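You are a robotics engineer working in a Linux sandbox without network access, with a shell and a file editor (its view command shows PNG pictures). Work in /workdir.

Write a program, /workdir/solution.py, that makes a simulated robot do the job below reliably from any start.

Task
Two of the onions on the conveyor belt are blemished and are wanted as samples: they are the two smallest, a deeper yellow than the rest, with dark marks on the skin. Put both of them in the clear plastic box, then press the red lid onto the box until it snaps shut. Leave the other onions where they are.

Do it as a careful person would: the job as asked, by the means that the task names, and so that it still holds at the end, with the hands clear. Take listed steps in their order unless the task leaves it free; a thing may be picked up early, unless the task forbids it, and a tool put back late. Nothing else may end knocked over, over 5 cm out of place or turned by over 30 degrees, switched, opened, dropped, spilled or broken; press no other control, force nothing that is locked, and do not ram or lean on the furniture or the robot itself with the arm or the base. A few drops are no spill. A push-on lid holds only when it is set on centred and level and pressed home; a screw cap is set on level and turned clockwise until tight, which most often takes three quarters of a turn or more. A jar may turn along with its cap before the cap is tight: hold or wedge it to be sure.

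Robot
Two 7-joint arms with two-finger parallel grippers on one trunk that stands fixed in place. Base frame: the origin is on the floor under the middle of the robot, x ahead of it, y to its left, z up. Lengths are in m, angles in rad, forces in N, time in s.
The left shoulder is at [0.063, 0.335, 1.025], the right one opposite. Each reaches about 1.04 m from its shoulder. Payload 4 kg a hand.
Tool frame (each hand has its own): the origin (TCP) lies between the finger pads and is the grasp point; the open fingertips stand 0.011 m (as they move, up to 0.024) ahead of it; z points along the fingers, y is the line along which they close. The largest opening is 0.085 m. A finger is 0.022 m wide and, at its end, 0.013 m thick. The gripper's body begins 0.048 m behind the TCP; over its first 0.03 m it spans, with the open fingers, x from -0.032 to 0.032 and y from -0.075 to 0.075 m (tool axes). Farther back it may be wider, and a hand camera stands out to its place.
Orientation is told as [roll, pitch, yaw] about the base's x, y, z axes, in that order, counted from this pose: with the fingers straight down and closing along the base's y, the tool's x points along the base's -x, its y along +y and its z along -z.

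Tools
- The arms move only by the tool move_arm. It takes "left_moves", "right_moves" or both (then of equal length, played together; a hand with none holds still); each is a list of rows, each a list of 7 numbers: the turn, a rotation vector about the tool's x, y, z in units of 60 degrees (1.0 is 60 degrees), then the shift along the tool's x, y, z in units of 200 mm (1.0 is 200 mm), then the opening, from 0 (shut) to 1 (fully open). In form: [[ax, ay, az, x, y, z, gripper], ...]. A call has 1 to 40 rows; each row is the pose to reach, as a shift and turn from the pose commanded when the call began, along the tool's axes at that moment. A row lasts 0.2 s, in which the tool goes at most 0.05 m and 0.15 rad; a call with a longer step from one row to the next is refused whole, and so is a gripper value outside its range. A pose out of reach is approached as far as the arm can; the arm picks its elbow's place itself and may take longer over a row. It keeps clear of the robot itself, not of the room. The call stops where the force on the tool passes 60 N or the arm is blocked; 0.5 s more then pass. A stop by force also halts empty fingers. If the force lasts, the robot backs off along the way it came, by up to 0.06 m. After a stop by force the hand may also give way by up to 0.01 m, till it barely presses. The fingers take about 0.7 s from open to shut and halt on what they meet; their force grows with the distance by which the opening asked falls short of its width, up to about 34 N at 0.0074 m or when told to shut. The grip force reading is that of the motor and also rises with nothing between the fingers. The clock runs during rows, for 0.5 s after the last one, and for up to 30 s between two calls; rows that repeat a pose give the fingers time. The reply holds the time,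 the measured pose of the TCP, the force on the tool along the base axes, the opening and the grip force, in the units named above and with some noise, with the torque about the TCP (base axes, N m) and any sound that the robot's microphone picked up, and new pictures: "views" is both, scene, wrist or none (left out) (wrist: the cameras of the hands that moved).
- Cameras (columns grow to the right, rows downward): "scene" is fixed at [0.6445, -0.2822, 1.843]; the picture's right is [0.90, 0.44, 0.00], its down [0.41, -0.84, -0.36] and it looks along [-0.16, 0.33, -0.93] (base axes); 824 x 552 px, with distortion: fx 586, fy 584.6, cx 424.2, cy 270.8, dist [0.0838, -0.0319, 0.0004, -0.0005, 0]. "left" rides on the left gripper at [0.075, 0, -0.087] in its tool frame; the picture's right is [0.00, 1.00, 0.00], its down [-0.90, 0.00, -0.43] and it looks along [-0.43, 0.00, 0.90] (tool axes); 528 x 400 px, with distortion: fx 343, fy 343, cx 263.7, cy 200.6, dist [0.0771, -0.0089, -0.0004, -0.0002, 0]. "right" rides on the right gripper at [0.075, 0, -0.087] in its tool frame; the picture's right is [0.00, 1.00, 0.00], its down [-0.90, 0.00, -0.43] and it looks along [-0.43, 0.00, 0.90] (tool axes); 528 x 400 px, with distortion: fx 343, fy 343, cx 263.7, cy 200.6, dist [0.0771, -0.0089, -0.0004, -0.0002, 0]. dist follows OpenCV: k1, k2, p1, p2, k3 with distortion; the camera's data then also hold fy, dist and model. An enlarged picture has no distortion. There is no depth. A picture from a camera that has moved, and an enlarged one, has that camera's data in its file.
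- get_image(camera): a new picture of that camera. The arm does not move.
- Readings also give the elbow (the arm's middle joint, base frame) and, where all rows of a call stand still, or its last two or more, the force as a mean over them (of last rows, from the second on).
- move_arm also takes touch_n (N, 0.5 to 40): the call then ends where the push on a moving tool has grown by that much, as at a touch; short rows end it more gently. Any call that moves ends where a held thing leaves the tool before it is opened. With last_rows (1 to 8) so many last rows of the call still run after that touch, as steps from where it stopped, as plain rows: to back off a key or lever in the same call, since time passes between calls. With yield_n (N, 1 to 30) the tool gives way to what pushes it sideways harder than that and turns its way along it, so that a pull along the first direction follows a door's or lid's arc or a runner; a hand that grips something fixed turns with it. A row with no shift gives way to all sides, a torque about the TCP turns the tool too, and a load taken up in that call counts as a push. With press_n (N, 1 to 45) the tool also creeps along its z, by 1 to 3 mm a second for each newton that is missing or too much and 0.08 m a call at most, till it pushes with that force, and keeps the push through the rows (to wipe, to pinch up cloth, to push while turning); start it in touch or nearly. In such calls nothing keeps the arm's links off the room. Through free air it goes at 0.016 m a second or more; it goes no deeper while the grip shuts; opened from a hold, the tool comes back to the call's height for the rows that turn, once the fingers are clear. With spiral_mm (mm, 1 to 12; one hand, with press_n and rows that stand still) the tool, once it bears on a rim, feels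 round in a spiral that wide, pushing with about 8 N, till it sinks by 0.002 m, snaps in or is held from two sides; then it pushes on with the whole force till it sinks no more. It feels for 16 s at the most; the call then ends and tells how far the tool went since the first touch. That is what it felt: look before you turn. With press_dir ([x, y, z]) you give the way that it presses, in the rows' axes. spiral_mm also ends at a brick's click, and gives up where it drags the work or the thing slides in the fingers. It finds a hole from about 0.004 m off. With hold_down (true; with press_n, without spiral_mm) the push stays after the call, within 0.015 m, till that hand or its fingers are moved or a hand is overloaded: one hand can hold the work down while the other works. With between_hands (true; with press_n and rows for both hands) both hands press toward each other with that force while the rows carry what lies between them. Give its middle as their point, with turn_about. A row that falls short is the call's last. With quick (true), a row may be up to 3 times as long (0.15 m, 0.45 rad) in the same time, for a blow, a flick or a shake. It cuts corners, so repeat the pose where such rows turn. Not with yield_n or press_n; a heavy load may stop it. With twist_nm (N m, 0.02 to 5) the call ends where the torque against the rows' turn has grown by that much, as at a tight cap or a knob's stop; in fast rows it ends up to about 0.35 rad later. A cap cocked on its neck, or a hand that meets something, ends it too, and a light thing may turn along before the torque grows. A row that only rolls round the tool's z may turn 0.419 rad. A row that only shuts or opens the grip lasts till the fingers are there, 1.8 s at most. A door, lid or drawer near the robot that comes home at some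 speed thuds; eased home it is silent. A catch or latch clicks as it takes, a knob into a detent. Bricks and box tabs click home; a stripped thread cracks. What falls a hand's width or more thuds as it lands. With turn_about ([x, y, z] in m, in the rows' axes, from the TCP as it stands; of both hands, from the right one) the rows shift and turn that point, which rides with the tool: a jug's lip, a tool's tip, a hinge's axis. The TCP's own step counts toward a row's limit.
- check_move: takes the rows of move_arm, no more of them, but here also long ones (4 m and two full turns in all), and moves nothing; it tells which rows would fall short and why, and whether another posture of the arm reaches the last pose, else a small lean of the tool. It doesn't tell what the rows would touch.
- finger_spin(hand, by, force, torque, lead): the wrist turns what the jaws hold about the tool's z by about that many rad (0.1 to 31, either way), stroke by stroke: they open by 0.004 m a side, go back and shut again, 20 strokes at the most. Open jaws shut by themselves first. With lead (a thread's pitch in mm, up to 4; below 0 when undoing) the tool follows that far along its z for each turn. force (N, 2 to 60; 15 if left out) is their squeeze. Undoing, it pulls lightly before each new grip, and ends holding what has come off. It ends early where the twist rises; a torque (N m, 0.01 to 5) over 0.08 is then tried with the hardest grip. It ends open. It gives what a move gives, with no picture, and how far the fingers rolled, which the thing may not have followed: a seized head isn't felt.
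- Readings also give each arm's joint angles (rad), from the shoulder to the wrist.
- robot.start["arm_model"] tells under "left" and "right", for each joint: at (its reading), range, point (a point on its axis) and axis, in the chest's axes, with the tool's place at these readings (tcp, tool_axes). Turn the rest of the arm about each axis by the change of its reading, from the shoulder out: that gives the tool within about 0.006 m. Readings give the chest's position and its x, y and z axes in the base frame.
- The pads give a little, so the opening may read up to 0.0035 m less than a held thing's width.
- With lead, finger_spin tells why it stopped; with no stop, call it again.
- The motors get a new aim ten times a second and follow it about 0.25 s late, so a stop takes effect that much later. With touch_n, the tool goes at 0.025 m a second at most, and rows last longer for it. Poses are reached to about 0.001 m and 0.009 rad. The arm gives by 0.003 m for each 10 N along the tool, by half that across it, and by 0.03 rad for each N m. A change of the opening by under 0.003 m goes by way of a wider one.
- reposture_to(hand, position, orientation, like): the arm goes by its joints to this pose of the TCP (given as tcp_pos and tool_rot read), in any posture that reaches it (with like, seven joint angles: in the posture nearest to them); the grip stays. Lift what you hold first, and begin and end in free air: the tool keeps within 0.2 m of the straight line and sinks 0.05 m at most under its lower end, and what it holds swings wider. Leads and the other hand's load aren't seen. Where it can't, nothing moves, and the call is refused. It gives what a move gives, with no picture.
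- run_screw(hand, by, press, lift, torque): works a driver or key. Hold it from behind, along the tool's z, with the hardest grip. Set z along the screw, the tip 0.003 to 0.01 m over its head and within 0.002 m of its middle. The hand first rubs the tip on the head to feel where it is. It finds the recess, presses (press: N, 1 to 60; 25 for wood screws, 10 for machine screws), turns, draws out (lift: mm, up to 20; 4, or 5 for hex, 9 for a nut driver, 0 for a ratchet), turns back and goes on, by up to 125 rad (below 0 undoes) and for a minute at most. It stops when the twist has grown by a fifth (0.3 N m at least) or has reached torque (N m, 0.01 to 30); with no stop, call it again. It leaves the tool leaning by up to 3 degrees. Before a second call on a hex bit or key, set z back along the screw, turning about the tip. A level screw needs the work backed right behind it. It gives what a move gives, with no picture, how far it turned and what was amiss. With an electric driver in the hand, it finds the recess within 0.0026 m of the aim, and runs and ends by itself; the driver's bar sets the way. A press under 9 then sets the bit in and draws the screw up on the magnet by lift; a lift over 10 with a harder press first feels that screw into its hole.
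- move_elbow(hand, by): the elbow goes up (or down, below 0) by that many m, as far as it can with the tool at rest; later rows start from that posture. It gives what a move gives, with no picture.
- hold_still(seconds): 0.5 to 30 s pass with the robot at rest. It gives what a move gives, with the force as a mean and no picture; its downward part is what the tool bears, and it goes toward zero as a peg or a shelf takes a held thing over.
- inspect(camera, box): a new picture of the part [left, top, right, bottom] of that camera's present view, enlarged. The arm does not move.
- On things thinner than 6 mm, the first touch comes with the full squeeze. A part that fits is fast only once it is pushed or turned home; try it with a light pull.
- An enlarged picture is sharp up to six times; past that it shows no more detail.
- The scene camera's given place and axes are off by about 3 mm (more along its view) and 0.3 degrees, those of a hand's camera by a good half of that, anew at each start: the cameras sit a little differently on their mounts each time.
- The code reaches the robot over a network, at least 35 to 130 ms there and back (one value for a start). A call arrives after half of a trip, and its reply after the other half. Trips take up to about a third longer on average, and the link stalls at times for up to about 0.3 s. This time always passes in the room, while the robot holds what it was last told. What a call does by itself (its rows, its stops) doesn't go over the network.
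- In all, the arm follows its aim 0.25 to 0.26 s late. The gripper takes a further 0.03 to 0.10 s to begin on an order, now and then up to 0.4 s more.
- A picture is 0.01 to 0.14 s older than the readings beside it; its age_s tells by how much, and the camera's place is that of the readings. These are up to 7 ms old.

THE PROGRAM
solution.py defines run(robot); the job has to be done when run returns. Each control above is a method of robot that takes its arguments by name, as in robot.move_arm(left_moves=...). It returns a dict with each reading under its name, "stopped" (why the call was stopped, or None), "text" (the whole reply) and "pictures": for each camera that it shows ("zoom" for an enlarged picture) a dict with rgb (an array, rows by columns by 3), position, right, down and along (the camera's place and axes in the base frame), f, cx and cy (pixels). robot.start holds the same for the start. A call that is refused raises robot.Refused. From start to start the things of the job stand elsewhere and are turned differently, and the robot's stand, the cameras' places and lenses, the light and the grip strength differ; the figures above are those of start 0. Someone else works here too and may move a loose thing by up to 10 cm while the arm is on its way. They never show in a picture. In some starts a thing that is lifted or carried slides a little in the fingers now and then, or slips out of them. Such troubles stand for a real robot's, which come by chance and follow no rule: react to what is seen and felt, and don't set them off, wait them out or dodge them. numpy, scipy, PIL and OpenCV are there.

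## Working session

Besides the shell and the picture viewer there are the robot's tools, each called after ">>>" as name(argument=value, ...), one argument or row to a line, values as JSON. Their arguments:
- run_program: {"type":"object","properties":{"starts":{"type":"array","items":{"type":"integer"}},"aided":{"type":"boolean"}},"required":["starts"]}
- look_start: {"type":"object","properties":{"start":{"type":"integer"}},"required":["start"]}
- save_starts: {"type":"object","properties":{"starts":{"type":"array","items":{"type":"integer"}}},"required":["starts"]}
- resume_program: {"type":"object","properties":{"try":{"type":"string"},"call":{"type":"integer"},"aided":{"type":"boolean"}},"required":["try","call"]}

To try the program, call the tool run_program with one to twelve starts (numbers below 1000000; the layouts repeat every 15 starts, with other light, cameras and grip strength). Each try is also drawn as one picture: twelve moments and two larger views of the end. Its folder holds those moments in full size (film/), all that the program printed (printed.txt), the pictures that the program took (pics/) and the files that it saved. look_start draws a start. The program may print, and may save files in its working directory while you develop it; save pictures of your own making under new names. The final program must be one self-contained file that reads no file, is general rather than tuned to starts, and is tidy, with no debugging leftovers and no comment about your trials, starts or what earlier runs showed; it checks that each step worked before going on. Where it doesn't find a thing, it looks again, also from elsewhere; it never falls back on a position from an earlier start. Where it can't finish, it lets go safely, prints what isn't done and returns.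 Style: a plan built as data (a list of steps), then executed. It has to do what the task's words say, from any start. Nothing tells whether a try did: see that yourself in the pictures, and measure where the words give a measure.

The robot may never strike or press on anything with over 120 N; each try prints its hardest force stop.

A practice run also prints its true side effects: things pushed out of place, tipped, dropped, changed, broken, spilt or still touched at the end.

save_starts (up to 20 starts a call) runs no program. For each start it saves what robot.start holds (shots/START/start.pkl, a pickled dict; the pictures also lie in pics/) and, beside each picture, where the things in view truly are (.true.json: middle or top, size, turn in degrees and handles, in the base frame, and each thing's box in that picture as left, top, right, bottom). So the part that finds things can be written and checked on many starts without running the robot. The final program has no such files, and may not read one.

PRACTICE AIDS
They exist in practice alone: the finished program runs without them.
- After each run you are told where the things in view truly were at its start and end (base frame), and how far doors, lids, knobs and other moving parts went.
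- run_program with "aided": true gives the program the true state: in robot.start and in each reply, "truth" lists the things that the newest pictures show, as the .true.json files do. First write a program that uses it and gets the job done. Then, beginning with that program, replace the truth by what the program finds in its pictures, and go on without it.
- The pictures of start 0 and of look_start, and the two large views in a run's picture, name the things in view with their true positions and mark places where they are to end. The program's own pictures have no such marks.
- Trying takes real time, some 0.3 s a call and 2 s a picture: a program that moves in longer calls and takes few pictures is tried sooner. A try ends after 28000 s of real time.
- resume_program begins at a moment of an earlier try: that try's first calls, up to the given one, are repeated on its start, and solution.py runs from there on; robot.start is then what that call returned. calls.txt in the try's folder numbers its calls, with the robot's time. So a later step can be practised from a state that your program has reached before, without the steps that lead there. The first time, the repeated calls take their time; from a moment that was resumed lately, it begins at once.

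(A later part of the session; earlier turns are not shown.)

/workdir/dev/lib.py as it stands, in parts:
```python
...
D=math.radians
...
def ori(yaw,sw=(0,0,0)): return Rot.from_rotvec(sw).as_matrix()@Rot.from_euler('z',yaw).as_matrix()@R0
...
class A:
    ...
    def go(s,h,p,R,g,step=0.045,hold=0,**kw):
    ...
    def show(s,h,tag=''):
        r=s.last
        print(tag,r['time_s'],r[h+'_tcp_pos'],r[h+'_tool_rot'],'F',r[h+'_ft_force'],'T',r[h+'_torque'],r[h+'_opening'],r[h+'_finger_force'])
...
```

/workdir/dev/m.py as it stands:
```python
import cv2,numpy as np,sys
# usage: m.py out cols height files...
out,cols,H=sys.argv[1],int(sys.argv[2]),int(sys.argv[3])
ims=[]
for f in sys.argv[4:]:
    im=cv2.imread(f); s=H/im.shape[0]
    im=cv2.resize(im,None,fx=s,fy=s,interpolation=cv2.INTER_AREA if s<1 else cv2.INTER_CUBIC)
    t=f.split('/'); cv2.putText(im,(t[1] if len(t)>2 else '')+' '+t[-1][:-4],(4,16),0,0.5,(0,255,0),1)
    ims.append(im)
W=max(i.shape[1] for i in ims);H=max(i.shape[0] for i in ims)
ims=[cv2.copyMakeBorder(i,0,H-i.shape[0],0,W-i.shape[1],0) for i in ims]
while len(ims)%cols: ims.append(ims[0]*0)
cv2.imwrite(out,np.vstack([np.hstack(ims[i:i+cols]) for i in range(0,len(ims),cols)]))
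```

>>> resume_program(
  try="004_start0",
  call=19,
  aided=true,
)

```text
start 0: the program ran to its end; ended at 68 s after 25 calls; force stops 0; side effects: none; picture: runs/009_start0/film.png
truly, at the start (base frame, m): blemished onion middle [0.728, 0.219, 0.882], turned 29.0 degrees; sample box middle [0.547, 0.072, 0.899], turned -144.0 degrees; blemished onion middle [0.757, -0.181, 0.882], turned -65.0 degrees; lid middle [0.59, -0.228, 0.868], turned 0.0 degrees
truly, at the end (base frame, m): blemished onion middle [0.728, 0.219, 0.882], turned 29.0 degrees; sample box middle [0.548, 0.071, 0.899], turned -144.0 degrees; blemished onion middle [0.757, -0.181, 0.882], turned -65.0 degrees; lid middle [0.548, 0.071, 0.946], turned 36.0 degrees; onion middle [0.728, 0.123, 0.885], turned 0.0 degrees; onion middle [0.815, -0.024, 0.887], turned 0.0 degrees; onion middle [0.859, 0.076, 0.881], turned 0.0 degrees
    sample box [0.547, 0.072, 0.899] -144.0 0 [0.85, 0.948]
    lid [0.547, 0.072, 0.948] 36.0 0 [0.939, 0.956]
pushed 41.8 [0.48, 0.0231, 0.9773] [0.003, -0.002, -0.941] F [1.3, 1.9, -0.3] T [0.02, 0.02, 0.02] 0.0001 27.0
    sample box [0.546, 0.072, 0.899] -144.0 0 [0.85, 0.948]
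    lid [0.546, 0.071, 0.948] 36.0 0 [0.939, 0.957]
pushed 47.5 [0.5751, 0.0318, 0.977] [0.002, 0.0, -0.939] F [-0.6, 0.6, -0.3] T [0.05, -0.01, -0.01] 0.0001 27.7
    sample box [0.547, 0.07, 0.899] -144.0 0 [0.85, 0.948]
    lid [0.548, 0.07, 0.948] 36.0 0 [0.939, 0.957]
STOP stopped in row 7 (right hand): the force on the tool changed by as much as was asked; the 
touch 51.2 [0.5464, 0.0712, 0.9759] [0.001, -0.002, -0.941] F [0.0, 0.2, 0.2] T [0.01, -0.01, 0.01] 0.0001 23.9
    sample box [0.547, 0.07, 0.899] -144.0 0 [0.85, 0.948]
    lid [0.548, 0.07, 0.948] 36.0 0 [0.939, 0.956]
press10 53.7 [0.5469, 0.0718, 0.9756] [0.002, 0.0, -0.949] F [-1.0, -1.0, 10.5] T [-0.05, 0.02, 0.0] 0.0001 23.9
    lid [0.548, 0.071, 0.947] 36.0 0 [0.939, 0.956]
  EXTRA ['heard: snap']
press13 56.2 [0.5469, 0.0718, 0.9745] [0.004, 0.0, -0.949] F [-1.9, -1.9, 12.8] T [-0.04, 0.0, 0.03] 0.0001 24.4
    lid [0.548, 0.071, 0.946] 36.0 0 [0.938, 0.955]
press16 58.8 [0.547, 0.0719, 0.9744] [0.003, 0.0, -0.948] F [-3.4, -3.9, 15.0] T [-0.06, 0.08, -0.02] 0.0001 24.1
    lid [0.548, 0.071, 0.946] 36.0 0 [0.938, 0.955]
press20 61.3 [0.5471, 0.072, 0.9743] [0.007, 0.0, -0.948] F [-4.1, -3.7, 20.3] T [-0.09, 0.08, 0.03] 0.0001 23.7
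    lid [0.548, 0.071, 0.946] 36.0 0 [0.938, 0.955]
press30 63.9 [0.5472, 0.0721, 0.9742] [0.016, 0.0, -0.947] F [-4.7, -5.1, 29.8] T [-0.13, 0.13, 0.04] 0.0001 24.5
    lid [0.548, 0.071, 0.946] 36.0 0 [0.938, 0.955]
press45 66.4 [0.5473, 0.0722, 0.9741] [0.026, 0.002, -0.948] F [-7.9, -8.3, 45.1] T [-0.21, 0.17, 0.0] 0.0001 24.2
    lid [0.548, 0.071, 0.946] 36.0 0 [0.938, 0.955]
 67.9 [0.547, 0.0711, 0.9784] [-0.002, 0.003, -0.948] F [0.2, -0.8, -1.0] T [-0.01, 0.02, 0.0] 0.0001 27.2
    sample box [0.548, 0.071, 0.899] -144.0 0 [0.85, 0.948]
    lid [0.548, 0.071, 0.946] 36.0 0 [0.938, 0.955]
```

>>> save_starts(
  starts=[20,21,22,23,24,25,26,27,28,29,30,31,32,33,34,35,36,37,38,39],
)

```text
shots/20: start.pkl, pics/000_scene.true.json, pics/000_right.true.json, pics/000_left.true.json
shots/21: start.pkl, pics/000_scene.true.json, pics/000_right.true.json, pics/000_left.true.json
shots/22: start.pkl, pics/000_scene.true.json, pics/000_right.true.json, pics/000_left.true.json
shots/23: start.pkl, pics/000_scene.true.json, pics/000_right.true.json, pics/000_left.true.json
shots/24: start.pkl, pics/000_scene.true.json, pics/000_right.true.json, pics/000_left.true.json
shots/25: start.pkl, pics/000_scene.true.json, pics/000_right.true.json, pics/000_left.true.json
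shots/26: start.pkl, pics/000_scene.true.json, pics/000_right.true.json, pics/000_left.true.json
shots/27: start.pkl, pics/000_scene.true.json, pics/000_right.true.json, pics/000_left.true.json
shots/28: start.pkl, pics/000_scene.true.json, pics/000_right.true.json, pics/000_left.true.json
shots/29: start.pkl, pics/000_scene.true.json, pics/000_right.true.json, pics/000_left.true.json
shots/30: start.pkl, pics/000_scene.true.json, pics/000_right.true.json, pics/000_left.true.json
shots/31: start.pkl, pics/000_scene.true.json, pics/000_right.true.json, pics/000_left.true.json
shots/32: start.pkl, pics/000_scene.true.json, pics/000_right.true.json, pics/000_left.true.json
shots/33: start.pkl, pics/000_scene.true.json, pics/000_right.true.json, pics/000_left.true.json
shots/34: start.pkl, pics/000_scene.true.json, pics/000_right.true.json, pics/000_left.true.json
shots/35: start.pkl, pics/000_scene.true.json, pics/000_right.true.json, pics/000_left.true.json
shots/36: start.pkl, pics/000_scene.true.json, pics/000_right.true.json, pics/000_left.true.json
shots/37: start.pkl, pics/000_scene.true.json, pics/000_right.true.json, pics/000_left.true.json
shots/38: start.pkl, pics/000_scene.true.json, pics/000_right.true.json, pics/000_left.true.json
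shots/39: start.pkl, pics/000_scene.true.json, pics/000_right.true.json, pics/000_left.true.json
```

>>> save_starts(
  starts=[40,41,42,43,44,45,46,47,48,49,50,51,52,53,54,55,56,57,58,59],
)

```text
shots/40: start.pkl, pics/000_scene.true.json, pics/000_right.true.json, pics/000_left.true.json
shots/41: start.pkl, pics/000_scene.true.json, pics/000_right.true.json, pics/000_left.true.json
shots/42: start.pkl, pics/000_scene.true.json, pics/000_right.true.json, pics/000_left.true.json
shots/43: start.pkl, pics/000_scene.true.json, pics/000_right.true.json, pics/000_left.true.json
shots/44: start.pkl, pics/000_scene.true.json, pics/000_right.true.json, pics/000_left.true.json
shots/45: start.pkl, pics/000_scene.true.json, pics/000_right.true.json, pics/000_left.true.json
shots/46: start.pkl, pics/000_scene.true.json, pics/000_right.true.json, pics/000_left.true.json
shots/47: start.pkl, pics/000_scene.true.json, pics/000_right.true.json, pics/000_left.true.json
shots/48: start.pkl, pics/000_scene.true.json, pics/000_right.true.json, pics/000_left.true.json
shots/49: start.pkl, pics/000_scene.true.json, pics/000_right.true.json, pics/000_left.true.json
shots/50: start.pkl, pics/000_scene.true.json, pics/000_right.true.json, pics/000_left.true.json
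shots/51: start.pkl, pics/000_scene.true.json, pics/000_right.true.json, pics/000_left.true.json
shots/52: start.pkl, pics/000_scene.true.json, pics/000_right.true.json, pics/000_left.true.json
shots/53: start.pkl, pics/000_scene.true.json, pics/000_right.true.json, pics/000_left.true.json
shots/54: start.pkl, pics/000_scene.true.json, pics/000_right.true.json, pics/000_left.true.json
shots/55: start.pkl, pics/000_scene.true.json, pics/000_right.true.json, pics/000_left.true.json
shots/56: start.pkl, pics/000_scene.true.json, pics/000_right.true.json, pics/000_left.true.json
shots/57: start.pkl, pics/000_scene.true.json, pics/000_right.true.json, pics/000_left.true.json
shots/58: start.pkl, pics/000_scene.true.json, pics/000_right.true.json, pics/000_left.true.json
shots/59: start.pkl, pics/000_scene.true.json, pics/000_right.true.json, pics/000_left.true.json
```

>>> save_starts(
  starts=[60,61,62,63,64,65,66,67,68,69,70,71,72,73,74,75,76,77,78,79],
)

```text
shots/60: start.pkl, pics/000_scene.true.json, pics/000_right.true.json, pics/000_left.true.json
shots/61: start.pkl, pics/000_scene.true.json, pics/000_right.true.json, pics/000_left.true.json
shots/62: start.pkl, pics/000_scene.true.json, pics/000_right.true.json, pics/000_left.true.json
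shots/63: start.pkl, pics/000_scene.true.json, pics/000_right.true.json, pics/000_left.true.json
shots/64: start.pkl, pics/000_scene.true.json, pics/000_right.true.json, pics/000_left.true.json
shots/65: start.pkl, pics/000_scene.true.json, pics/000_right.true.json, pics/000_left.true.json
shots/66: start.pkl, pics/000_scene.true.json, pics/000_right.true.json, pics/000_left.true.json
shots/67: start.pkl, pics/000_scene.true.json, pics/000_right.true.json, pics/000_left.true.json
shots/68: start.pkl, pics/000_scene.true.json, pics/000_right.true.json, pics/000_left.true.json
shots/69: start.pkl, pics/000_scene.true.json, pics/000_right.true.json, pics/000_left.true.json
shots/70: start.pkl, pics/000_scene.true.json, pics/000_right.true.json, pics/000_left.true.json
shots/71: start.pkl, pics/000_scene.true.json, pics/000_right.true.json, pics/000_left.true.json
shots/72: start.pkl, pics/000_scene.true.json, pics/000_right.true.json, pics/000_left.true.json
shots/73: start.pkl, pics/000_scene.true.json, pics/000_right.true.json, pics/000_left.true.json
shots/74: start.pkl, pics/000_scene.true.json, pics/000_right.true.json, pics/000_left.true.json
shots/75: start.pkl, pics/000_scene.true.json, pics/000_right.true.json, pics/000_left.true.json
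shots/76: start.pkl, pics/000_scene.true.json, pics/000_right.true.json, pics/000_left.true.json
shots/77: start.pkl, pics/000_scene.true.json, pics/000_right.true.json, pics/000_left.true.json
shots/78: start.pkl, pics/000_scene.true.json, pics/000_right.true.json, pics/000_left.true.json
shots/79: start.pkl, pics/000_scene.true.json, pics/000_right.true.json, pics/000_left.true.json
```

```bash
cd /workdir; cat > dev/top.py <<'E'
import pickle,cv2,numpy as np,sys
def project(p,P):
    Q=(P-p['position'])@np.array([p['right'],p['down'],p['along']]).T
    x=Q[...,0]/Q[...,2];y=Q[...,1]/Q[...,2]
    k1,k2,p1,p2,k3=p.get('dist',np.zeros(5)); r=x*x+y*y; g=1+r*(k1+r*k2)
    return np.stack([p['f']*(x*g+2*p1*x*y+p2*(r+2*x*x))+p['cx'],p.get('fy',p['f'])*(y*g+p1*(r+2*y*y)+2*p2*x*y)+p['cy']],-1)
ims=[]
for i in range(20,68):
    p=pickle.load(open(f'shots/{i}/start.pkl','rb'))['pictures']['scene']
    Y,X=np.meshgrid(np.arange(0.6,-0.6,-0.004),np.arange(1.1,0.4,-0.004))
    uv=project(p,np.stack([X,Y,X*0+0.88],-1)).astype(np.float32)
    im=cv2.remap(np.ascontiguousarray(p['rgb'][:,:,::-1]),uv[...,0],uv[...,1],cv2.INTER_LINEAR)
    cv2.putText(im,str(i),(2,14),0,0.5,(0,255,0),1); ims.append(im)
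cv2.imwrite('dev/a.png',np.vstack([np.hstack(ims[i:i+6]) for i in range(0,48,6)]))
E
python3 dev/top.py
```

```text
(no output)
```

View /workdir/dev/a.png

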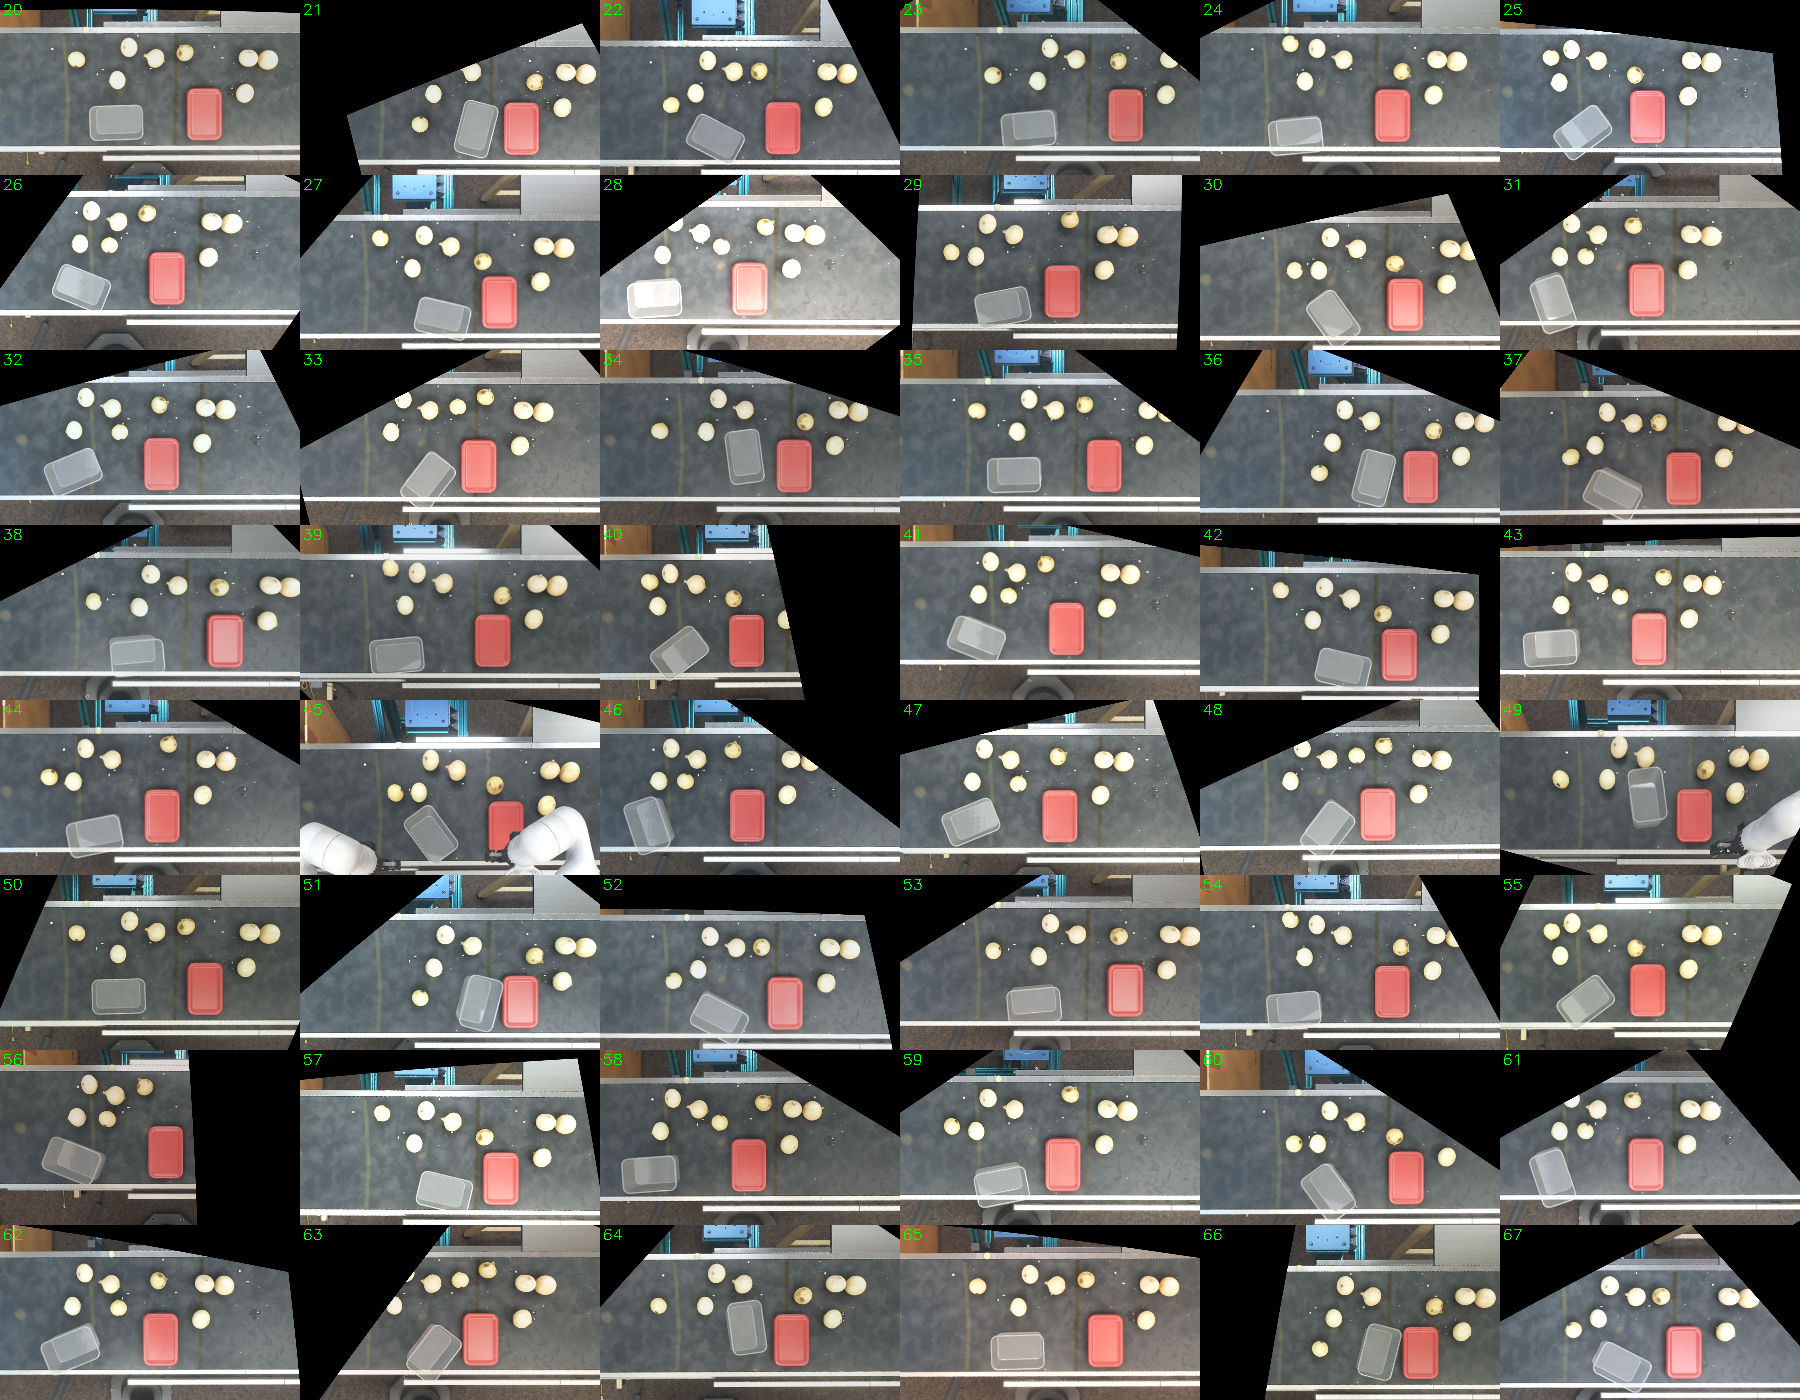

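```bash
cd /workdir; cat dev/lib.py > solution.py; cat >> solution.py <<'E'
def lookpose(pos,target,up):
    pos=np.array(pos,float);a=np.array(target)-pos;a/=np.linalg.norm(a)
    d=-np.array(up,float);d-=a*(a@d);d/=np.linalg.norm(d)
    r=np.cross(d,a)
    C=np.array([[0,1,0],[-0.9032,0,-0.4292],[-0.4292,0,0.9032]]).T
    R=Rot.from_matrix(np.array([r,d,a]).T@C.T).as_matrix()
    return pos-R@np.array([0.075,0,-0.087]),R
def run(robot):
    a=A(robot)
    full=[0,0,528,400]
    # right holds the lid by its near end
    R=ori(D(270))
    a.go('right',[0.492,-0.228,1.03],R,0,step=0.03)
    a.go('right',[0.45,-0.15,1.2],ori(D(270)),0,step=0.03); a.show('right')
    a.go('left',[0.45,0.3,1.2],ori(D(130)),1)
    p,Q=lookpose([0.50,0.17,1.172],[0.53,-0.15,1.172],[0,0,1]); a.go('left',p,Q,1,views='both'); a.show('left')
    robot.inspect(camera='left',box=[110,100,420,260])
    p,Q=lookpose([0.50,0.17,1.27],[0.45,-0.15,1.27],[0,0,1]); a.go('left',p,Q,1,views='wrist'); a.show('left')
    a.go('right',[0.45,-0.15,1.2],ori(D(270),(D(35),0,0)),0,step=0.03); a.show('right')
    p,Q=lookpose([0.52,0.14,1.15],[0.55,-0.15,1.175],[0,0,1]); a.go('left',p,Q,1,views='wrist'); a.show('left')
    robot.inspect(camera='left',box=[110,80,420,300])
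    a.go('right',[0.45,-0.15,1.2],ori(D(270)),0,step=0.03)
    a.go('left',p+[0,0.12,0.05],Q,1)
    a.go('right',[0.492,-0.228,1.03],R,0,step=0.03)
    a.go('right',[0.492,-0.228,0.898],R,0,step=0.02)
    a.go('right',[0.492,-0.228,0.898],R,0.5,hold=4)
    a.go('right',[0.48,-0.15,1.2],R,1)
    p,Q=lookpose([0.48,0.17,1.27],[0.48,-0.15,1.27],[0,0,1]); a.go('left',p,Q,1,views='wrist'); a.show('left');a.show('right')
    a.go('right',[0.48,-0.15,1.2],R,0.78,hold=4); robot.get_image(camera='left')
    a.go('right',[0.48,-0.15,1.2],ori(D(180)),0.78,hold=4); robot.get_image(camera='left')
    a.go('right',[0.35,-0.45,1.2],ori(D(180)),1)
    p,Q=lookpose([0.40,0.28,1.06],[0.547,0.072,0.90],[0,0,1]); a.go('left',p,Q,1,views='wrist'); a.show('left')
E
```

```text
(no output)
```

>>> resume_program(
  try="004_start0",
  call=8,
  aided=true,
)

```text
start 0: the program ran to its end; ended at 66 s after 22 calls; force stops 0; side effects: none; picture: runs/013_start0/film.png
truly, at the start (base frame, m): blemished onion middle [0.728, 0.219, 0.882], turned 29.0 degrees; sample box middle [0.547, 0.072, 0.899], turned -144.0 degrees; blemished onion middle [0.757, -0.181, 0.882], turned -65.0 degrees; lid middle [0.59, -0.228, 0.868], turned 0.0 degrees
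truly, at the end (base frame, m): blemished onion middle [0.728, 0.219, 0.882], turned 29.0 degrees; sample box middle [0.547, 0.072, 0.899], turned -144.0 degrees; blemished onion middle [0.757, -0.181, 0.882], turned -65.0 degrees; onion middle [0.728, 0.123, 0.885], turned 0.0 degrees; onion middle [0.859, 0.076, 0.881], turned 0.0 degrees
 23.7 [0.4487, -0.1504, 1.2002] [0.002, 0.002, -1.567] F [0.1, 0.7, -1.4] T [-0.02, 0.05, -0.03] 0.012 34.2
 30.7 [0.5094, 0.0601, 1.1417] [3.141, 1.127, -1.48] F [0.7, 0.0, -0.2] T [-0.02, -0.01, 0.0] 0.0849 0.0
 33.2 [0.483, 0.0609, 1.2403] [3.135, 1.127, -1.733] F [-0.3, -0.1, 0.5] T [-0.03, 0.0, 0.04] 0.0849 0.1
 34.8 [0.4493, -0.151, 1.2003] [0.007, 0.609, -1.566] F [0.6, 0.3, -1.3] T [0.0, 0.02, -0.02] 0.012 33.7
 37.2 [0.5312, 0.0276, 1.1295] [3.137, 1.044, -1.475] F [0.4, -0.4, 0.2] T [-0.02, 0.01, -0.01] 0.0849 0.0
 50.7 [0.4792, 0.06, 1.2398] [-3.134, 1.124, -1.567] F [-0.5, 0.3, 0.0] T [-0.02, 0.01, -0.02] 0.0849 0.0
 50.7 [0.4799, -0.152, 1.2006] [0.0, 0.002, -1.574] F [0.5, -0.6, -0.1] T [0.0, -0.03, 0.01] 0.0852 0.0
 65.5 [0.4442, 0.2175, 0.9744] [-0.017, 1.454, 2.171] F [-1.0, -0.8, 0.5] T [0.01, 0.03, 0.05] 0.0849 0.1
```

```bash
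cd /workdir; ls runs/010*/pics/*png | tr '\n' ' '
```

```text
ls: cannot access 'runs/010*/pics/*png': No such file or directory
```

```bash
cd /workdir; P=runs/013_start0/pics; ls $P/*png | tr '\n' ' '; python3 dev/m.py dev/a.png 3 480 $(ls $P/*png | grep -v -E '000_|scene' | tail -9)
```

```text
runs/013_start0/pics/011_scene.png runs/013_start0/pics/016_left.png runs/013_start0/pics/016_scene.png runs/013_start0/pics/017_zoom.png runs/013_start0/pics/018_left.png runs/013_start0/pics/020_left.png runs/013_start0/pics/022_zoom.png runs/013_start0/pics/031_left.png runs/013_start0/pics/033_left.png runs/013_start0/pics/036_left.png runs/013_start0/pics/038_left.png 
```

View /workdir/dev/a.png

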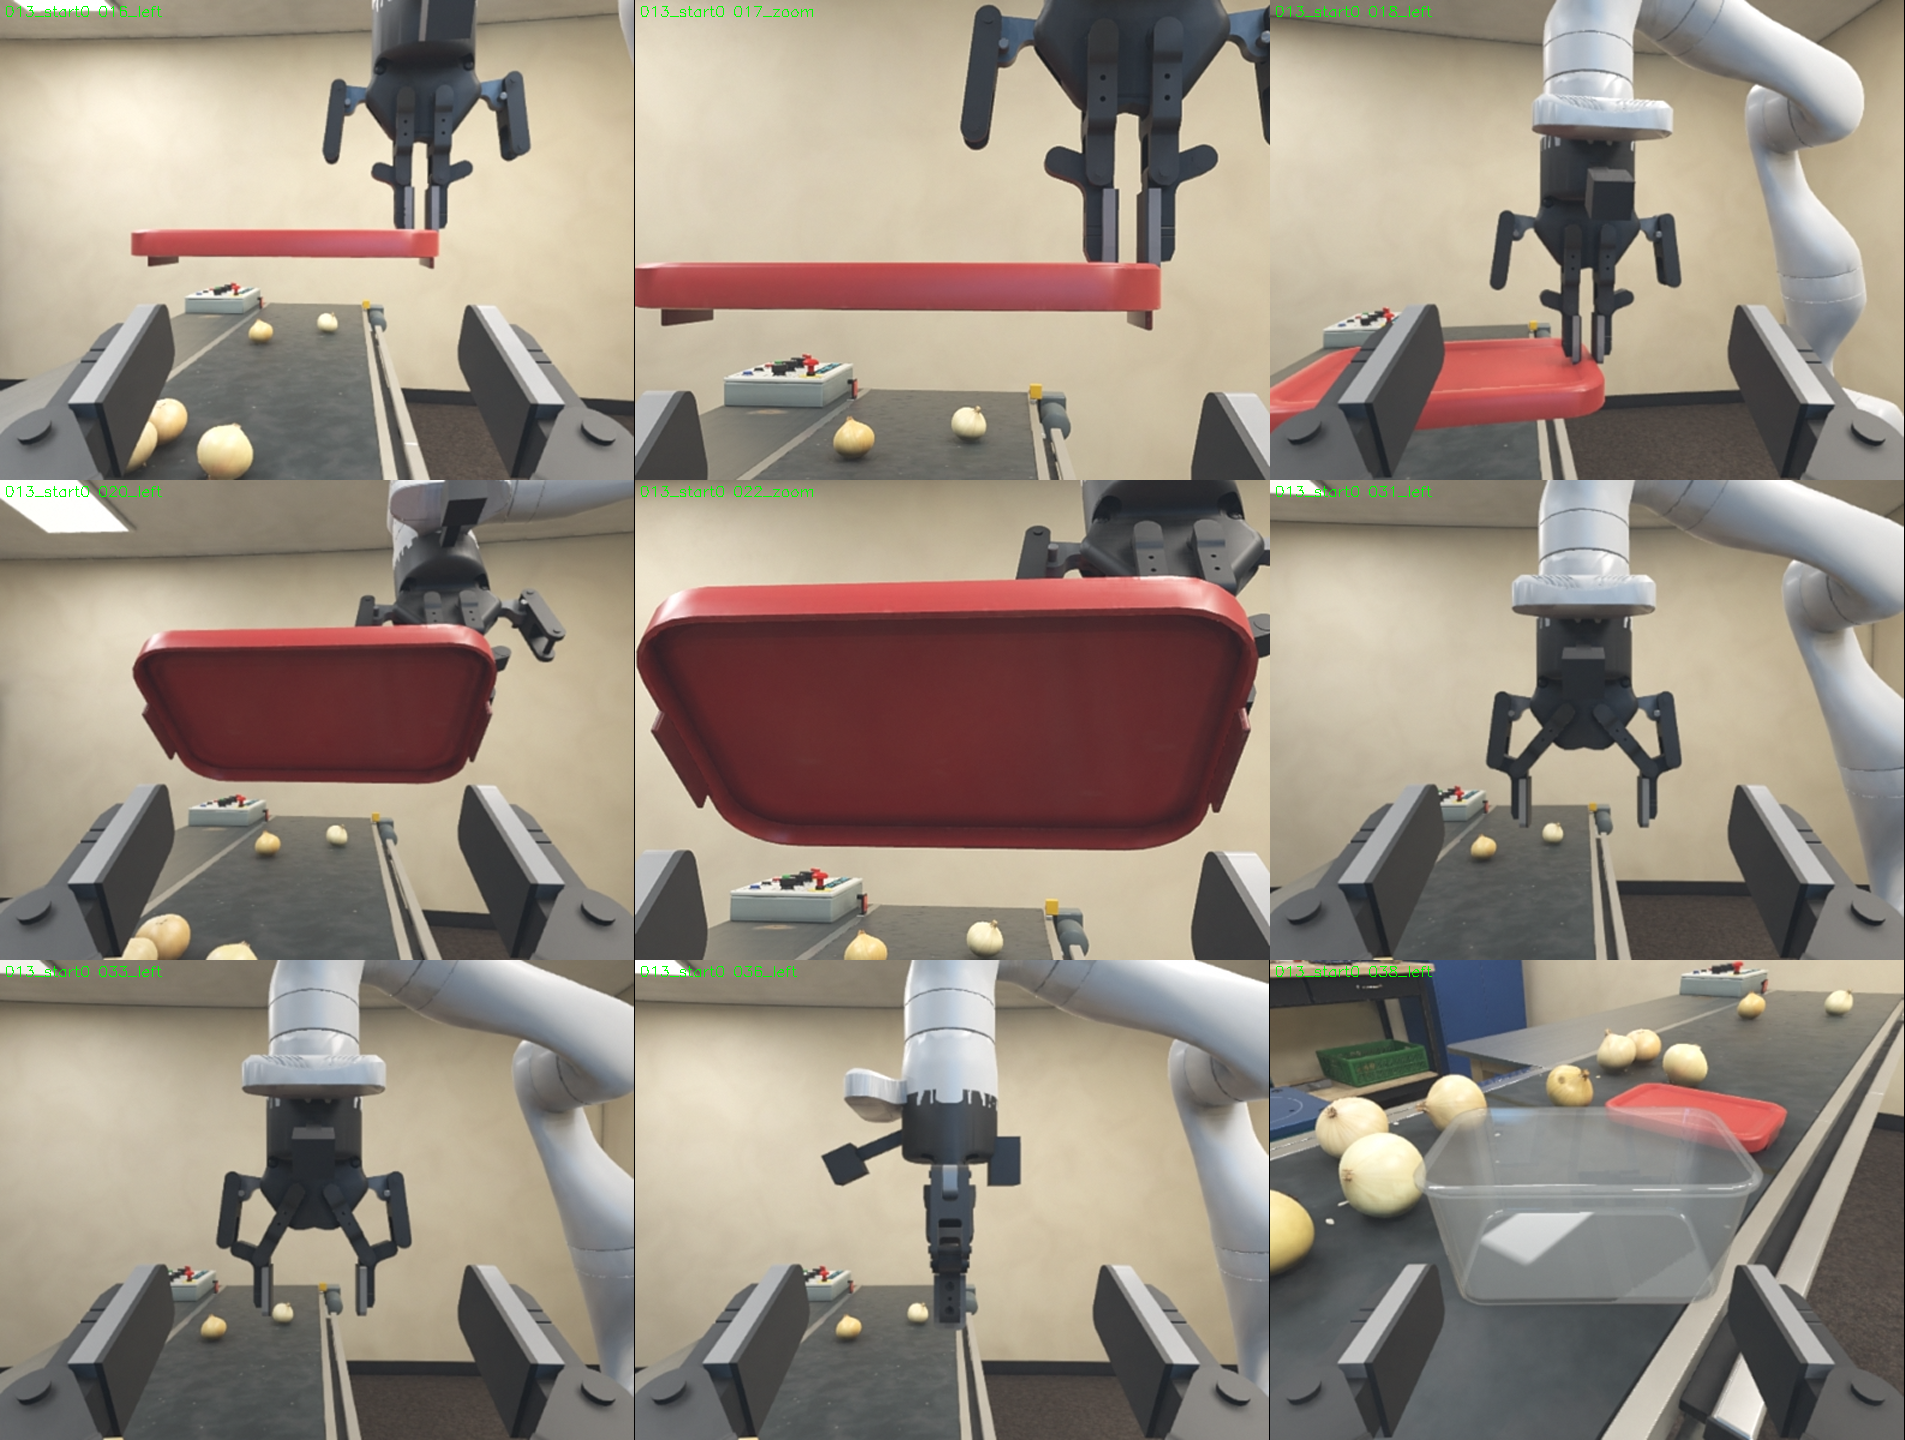

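```bash
cd /workdir; cat > dev/pic.py <<'E'
import json,cv2,numpy as np
def load(f):
    f=f[:-4] if f.endswith('.png') else f
    d=json.load(open(f+'.json')); d={k:(np.array(v) if isinstance(v,list) else v) for k,v in d.items()}
    d['rgb']=np.ascontiguousarray(cv2.imread(f+'.png')[:,:,::-1]); return d
def project(p,P):
    Q=(P-p['position'])@np.array([p['right'],p['down'],p['along']]).T
    x=Q[...,0]/Q[...,2];y=Q[...,1]/Q[...,2]
    k1,k2,p1,p2,k3=p.get('dist',np.zeros(5)); r=x*x+y*y; g=1+r*(k1+r*k2)
    return np.stack([p['f']*(x*g+2*p1*x*y+p2*(r+2*x*x))+p['cx'],p.get('fy',p['f'])*(y*g+p1*(r+2*y*y)+2*p2*x*y)+p['cy']],-1)
E
python3 - <<'E'
import sys; sys.path.insert(0,'dev')
from pic import *
ims=[]
for f,c in (('031_left',[0.4799,-0.152,1.2006]),('033_left',[0.4799,-0.152,1.2006]),('036_left',[0.4799,-0.152,1.2006])):
    p=load('runs/013_start0/pics/'+f)
    X,Z=np.meshgrid(np.arange(0.1,-0.1,-0.0003333),np.arange(0.18,-0.04,-0.0003333))
    uv=project(p,np.stack([X+c[0],X*0+c[1],Z+c[2]],-1)).astype(np.float32)
    im=cv2.remap(np.ascontiguousarray(p['rgb'][:,:,::-1]),uv[...,0],uv[...,1],cv2.INTER_CUBIC)
    im=(255*(im/255.)**0.7).astype(np.uint8)
    for k in range(0,601,30): cv2.line(im,(k,0),(k,700),(0,0,255) if k==300 else (0,160,0),1); cv2.putText(im,str((300-k)//3),(k+1,650),0,0.35,(255,0,0),1)
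    for k in range(0,661,30): cv2.line(im,(0,k),(700,k),(0,0,255) if k==540 else (0,160,0),1); cv2.putText(im,str((540-k)//3),(1,k-2),0,0.35,(255,0,0),1)
    ims.append(im)
cv2.imwrite('dev/a.png',np.hstack(ims))
E
```

```text
(no output)
```

View /workdir/dev/a.png

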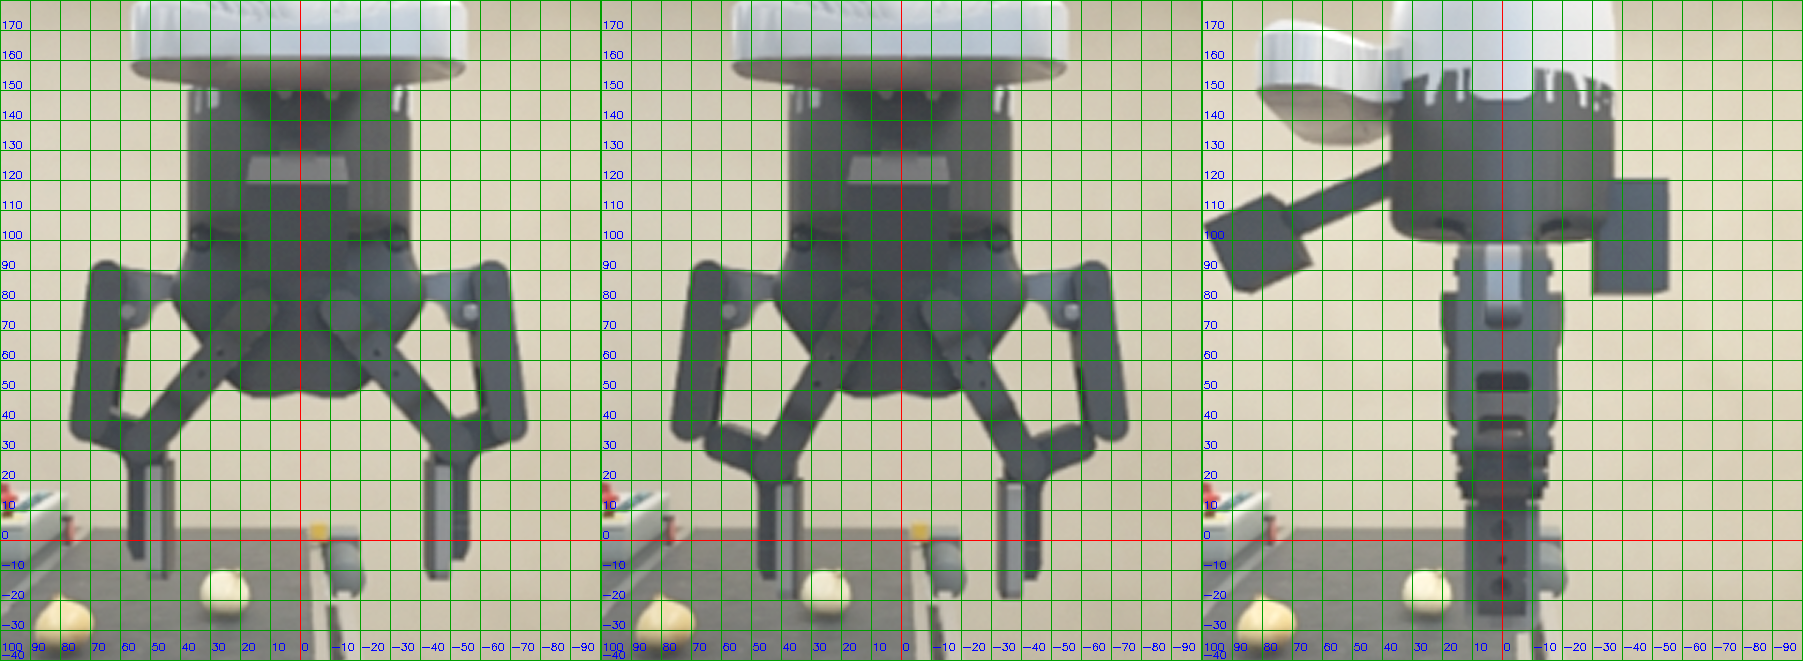

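```bash
cd /workdir; python3 - <<'E'
import sys; sys.path.insert(0,'dev')
from pic import *
ims=[]
for f,c,yaw in (('008_left',[0.547,0.072,0.947],36),('008_left',[0.547,0.072,0.852],36),('002_zoom',[0.547,0.072,0.947],36),('003_right',[0.59,-0.228,0.875],0)):
    p=load('runs/002_start0/pics/'+f); a=np.radians(yaw)
    X,Y=np.meshgrid(np.arange(-0.12,0.12,0.000333333),np.arange(0.08,-0.08,-0.000333333))
    uv=project(p,np.stack([X*np.cos(a)-Y*np.sin(a)+c[0],X*np.sin(a)+Y*np.cos(a)+c[1],X*0+c[2]],-1)).astype(np.float32)
    im=cv2.remap(np.ascontiguousarray(p['rgb'][:,:,::-1]),uv[...,0],uv[...,1],cv2.INTER_CUBIC)
    for k in range(0,721,30):
        for j in range(0,481,30): cv2.drawMarker(im,(k,j),(0,200,0),0,5)
        cv2.putText(im,str((k-360)//3),(k-8,475),0,0.35,(0,255,255),1)
    for k in range(0,481,30): cv2.putText(im,str((240-k)//3),(1,k+3),0,0.35,(0,255,255),1)
    ims.append(im[:480,:720])
cv2.imwrite('dev/a.png',np.vstack([np.hstack(ims[:2]),np.hstack(ims[2:])]))
E
```

```text
(no output)
```

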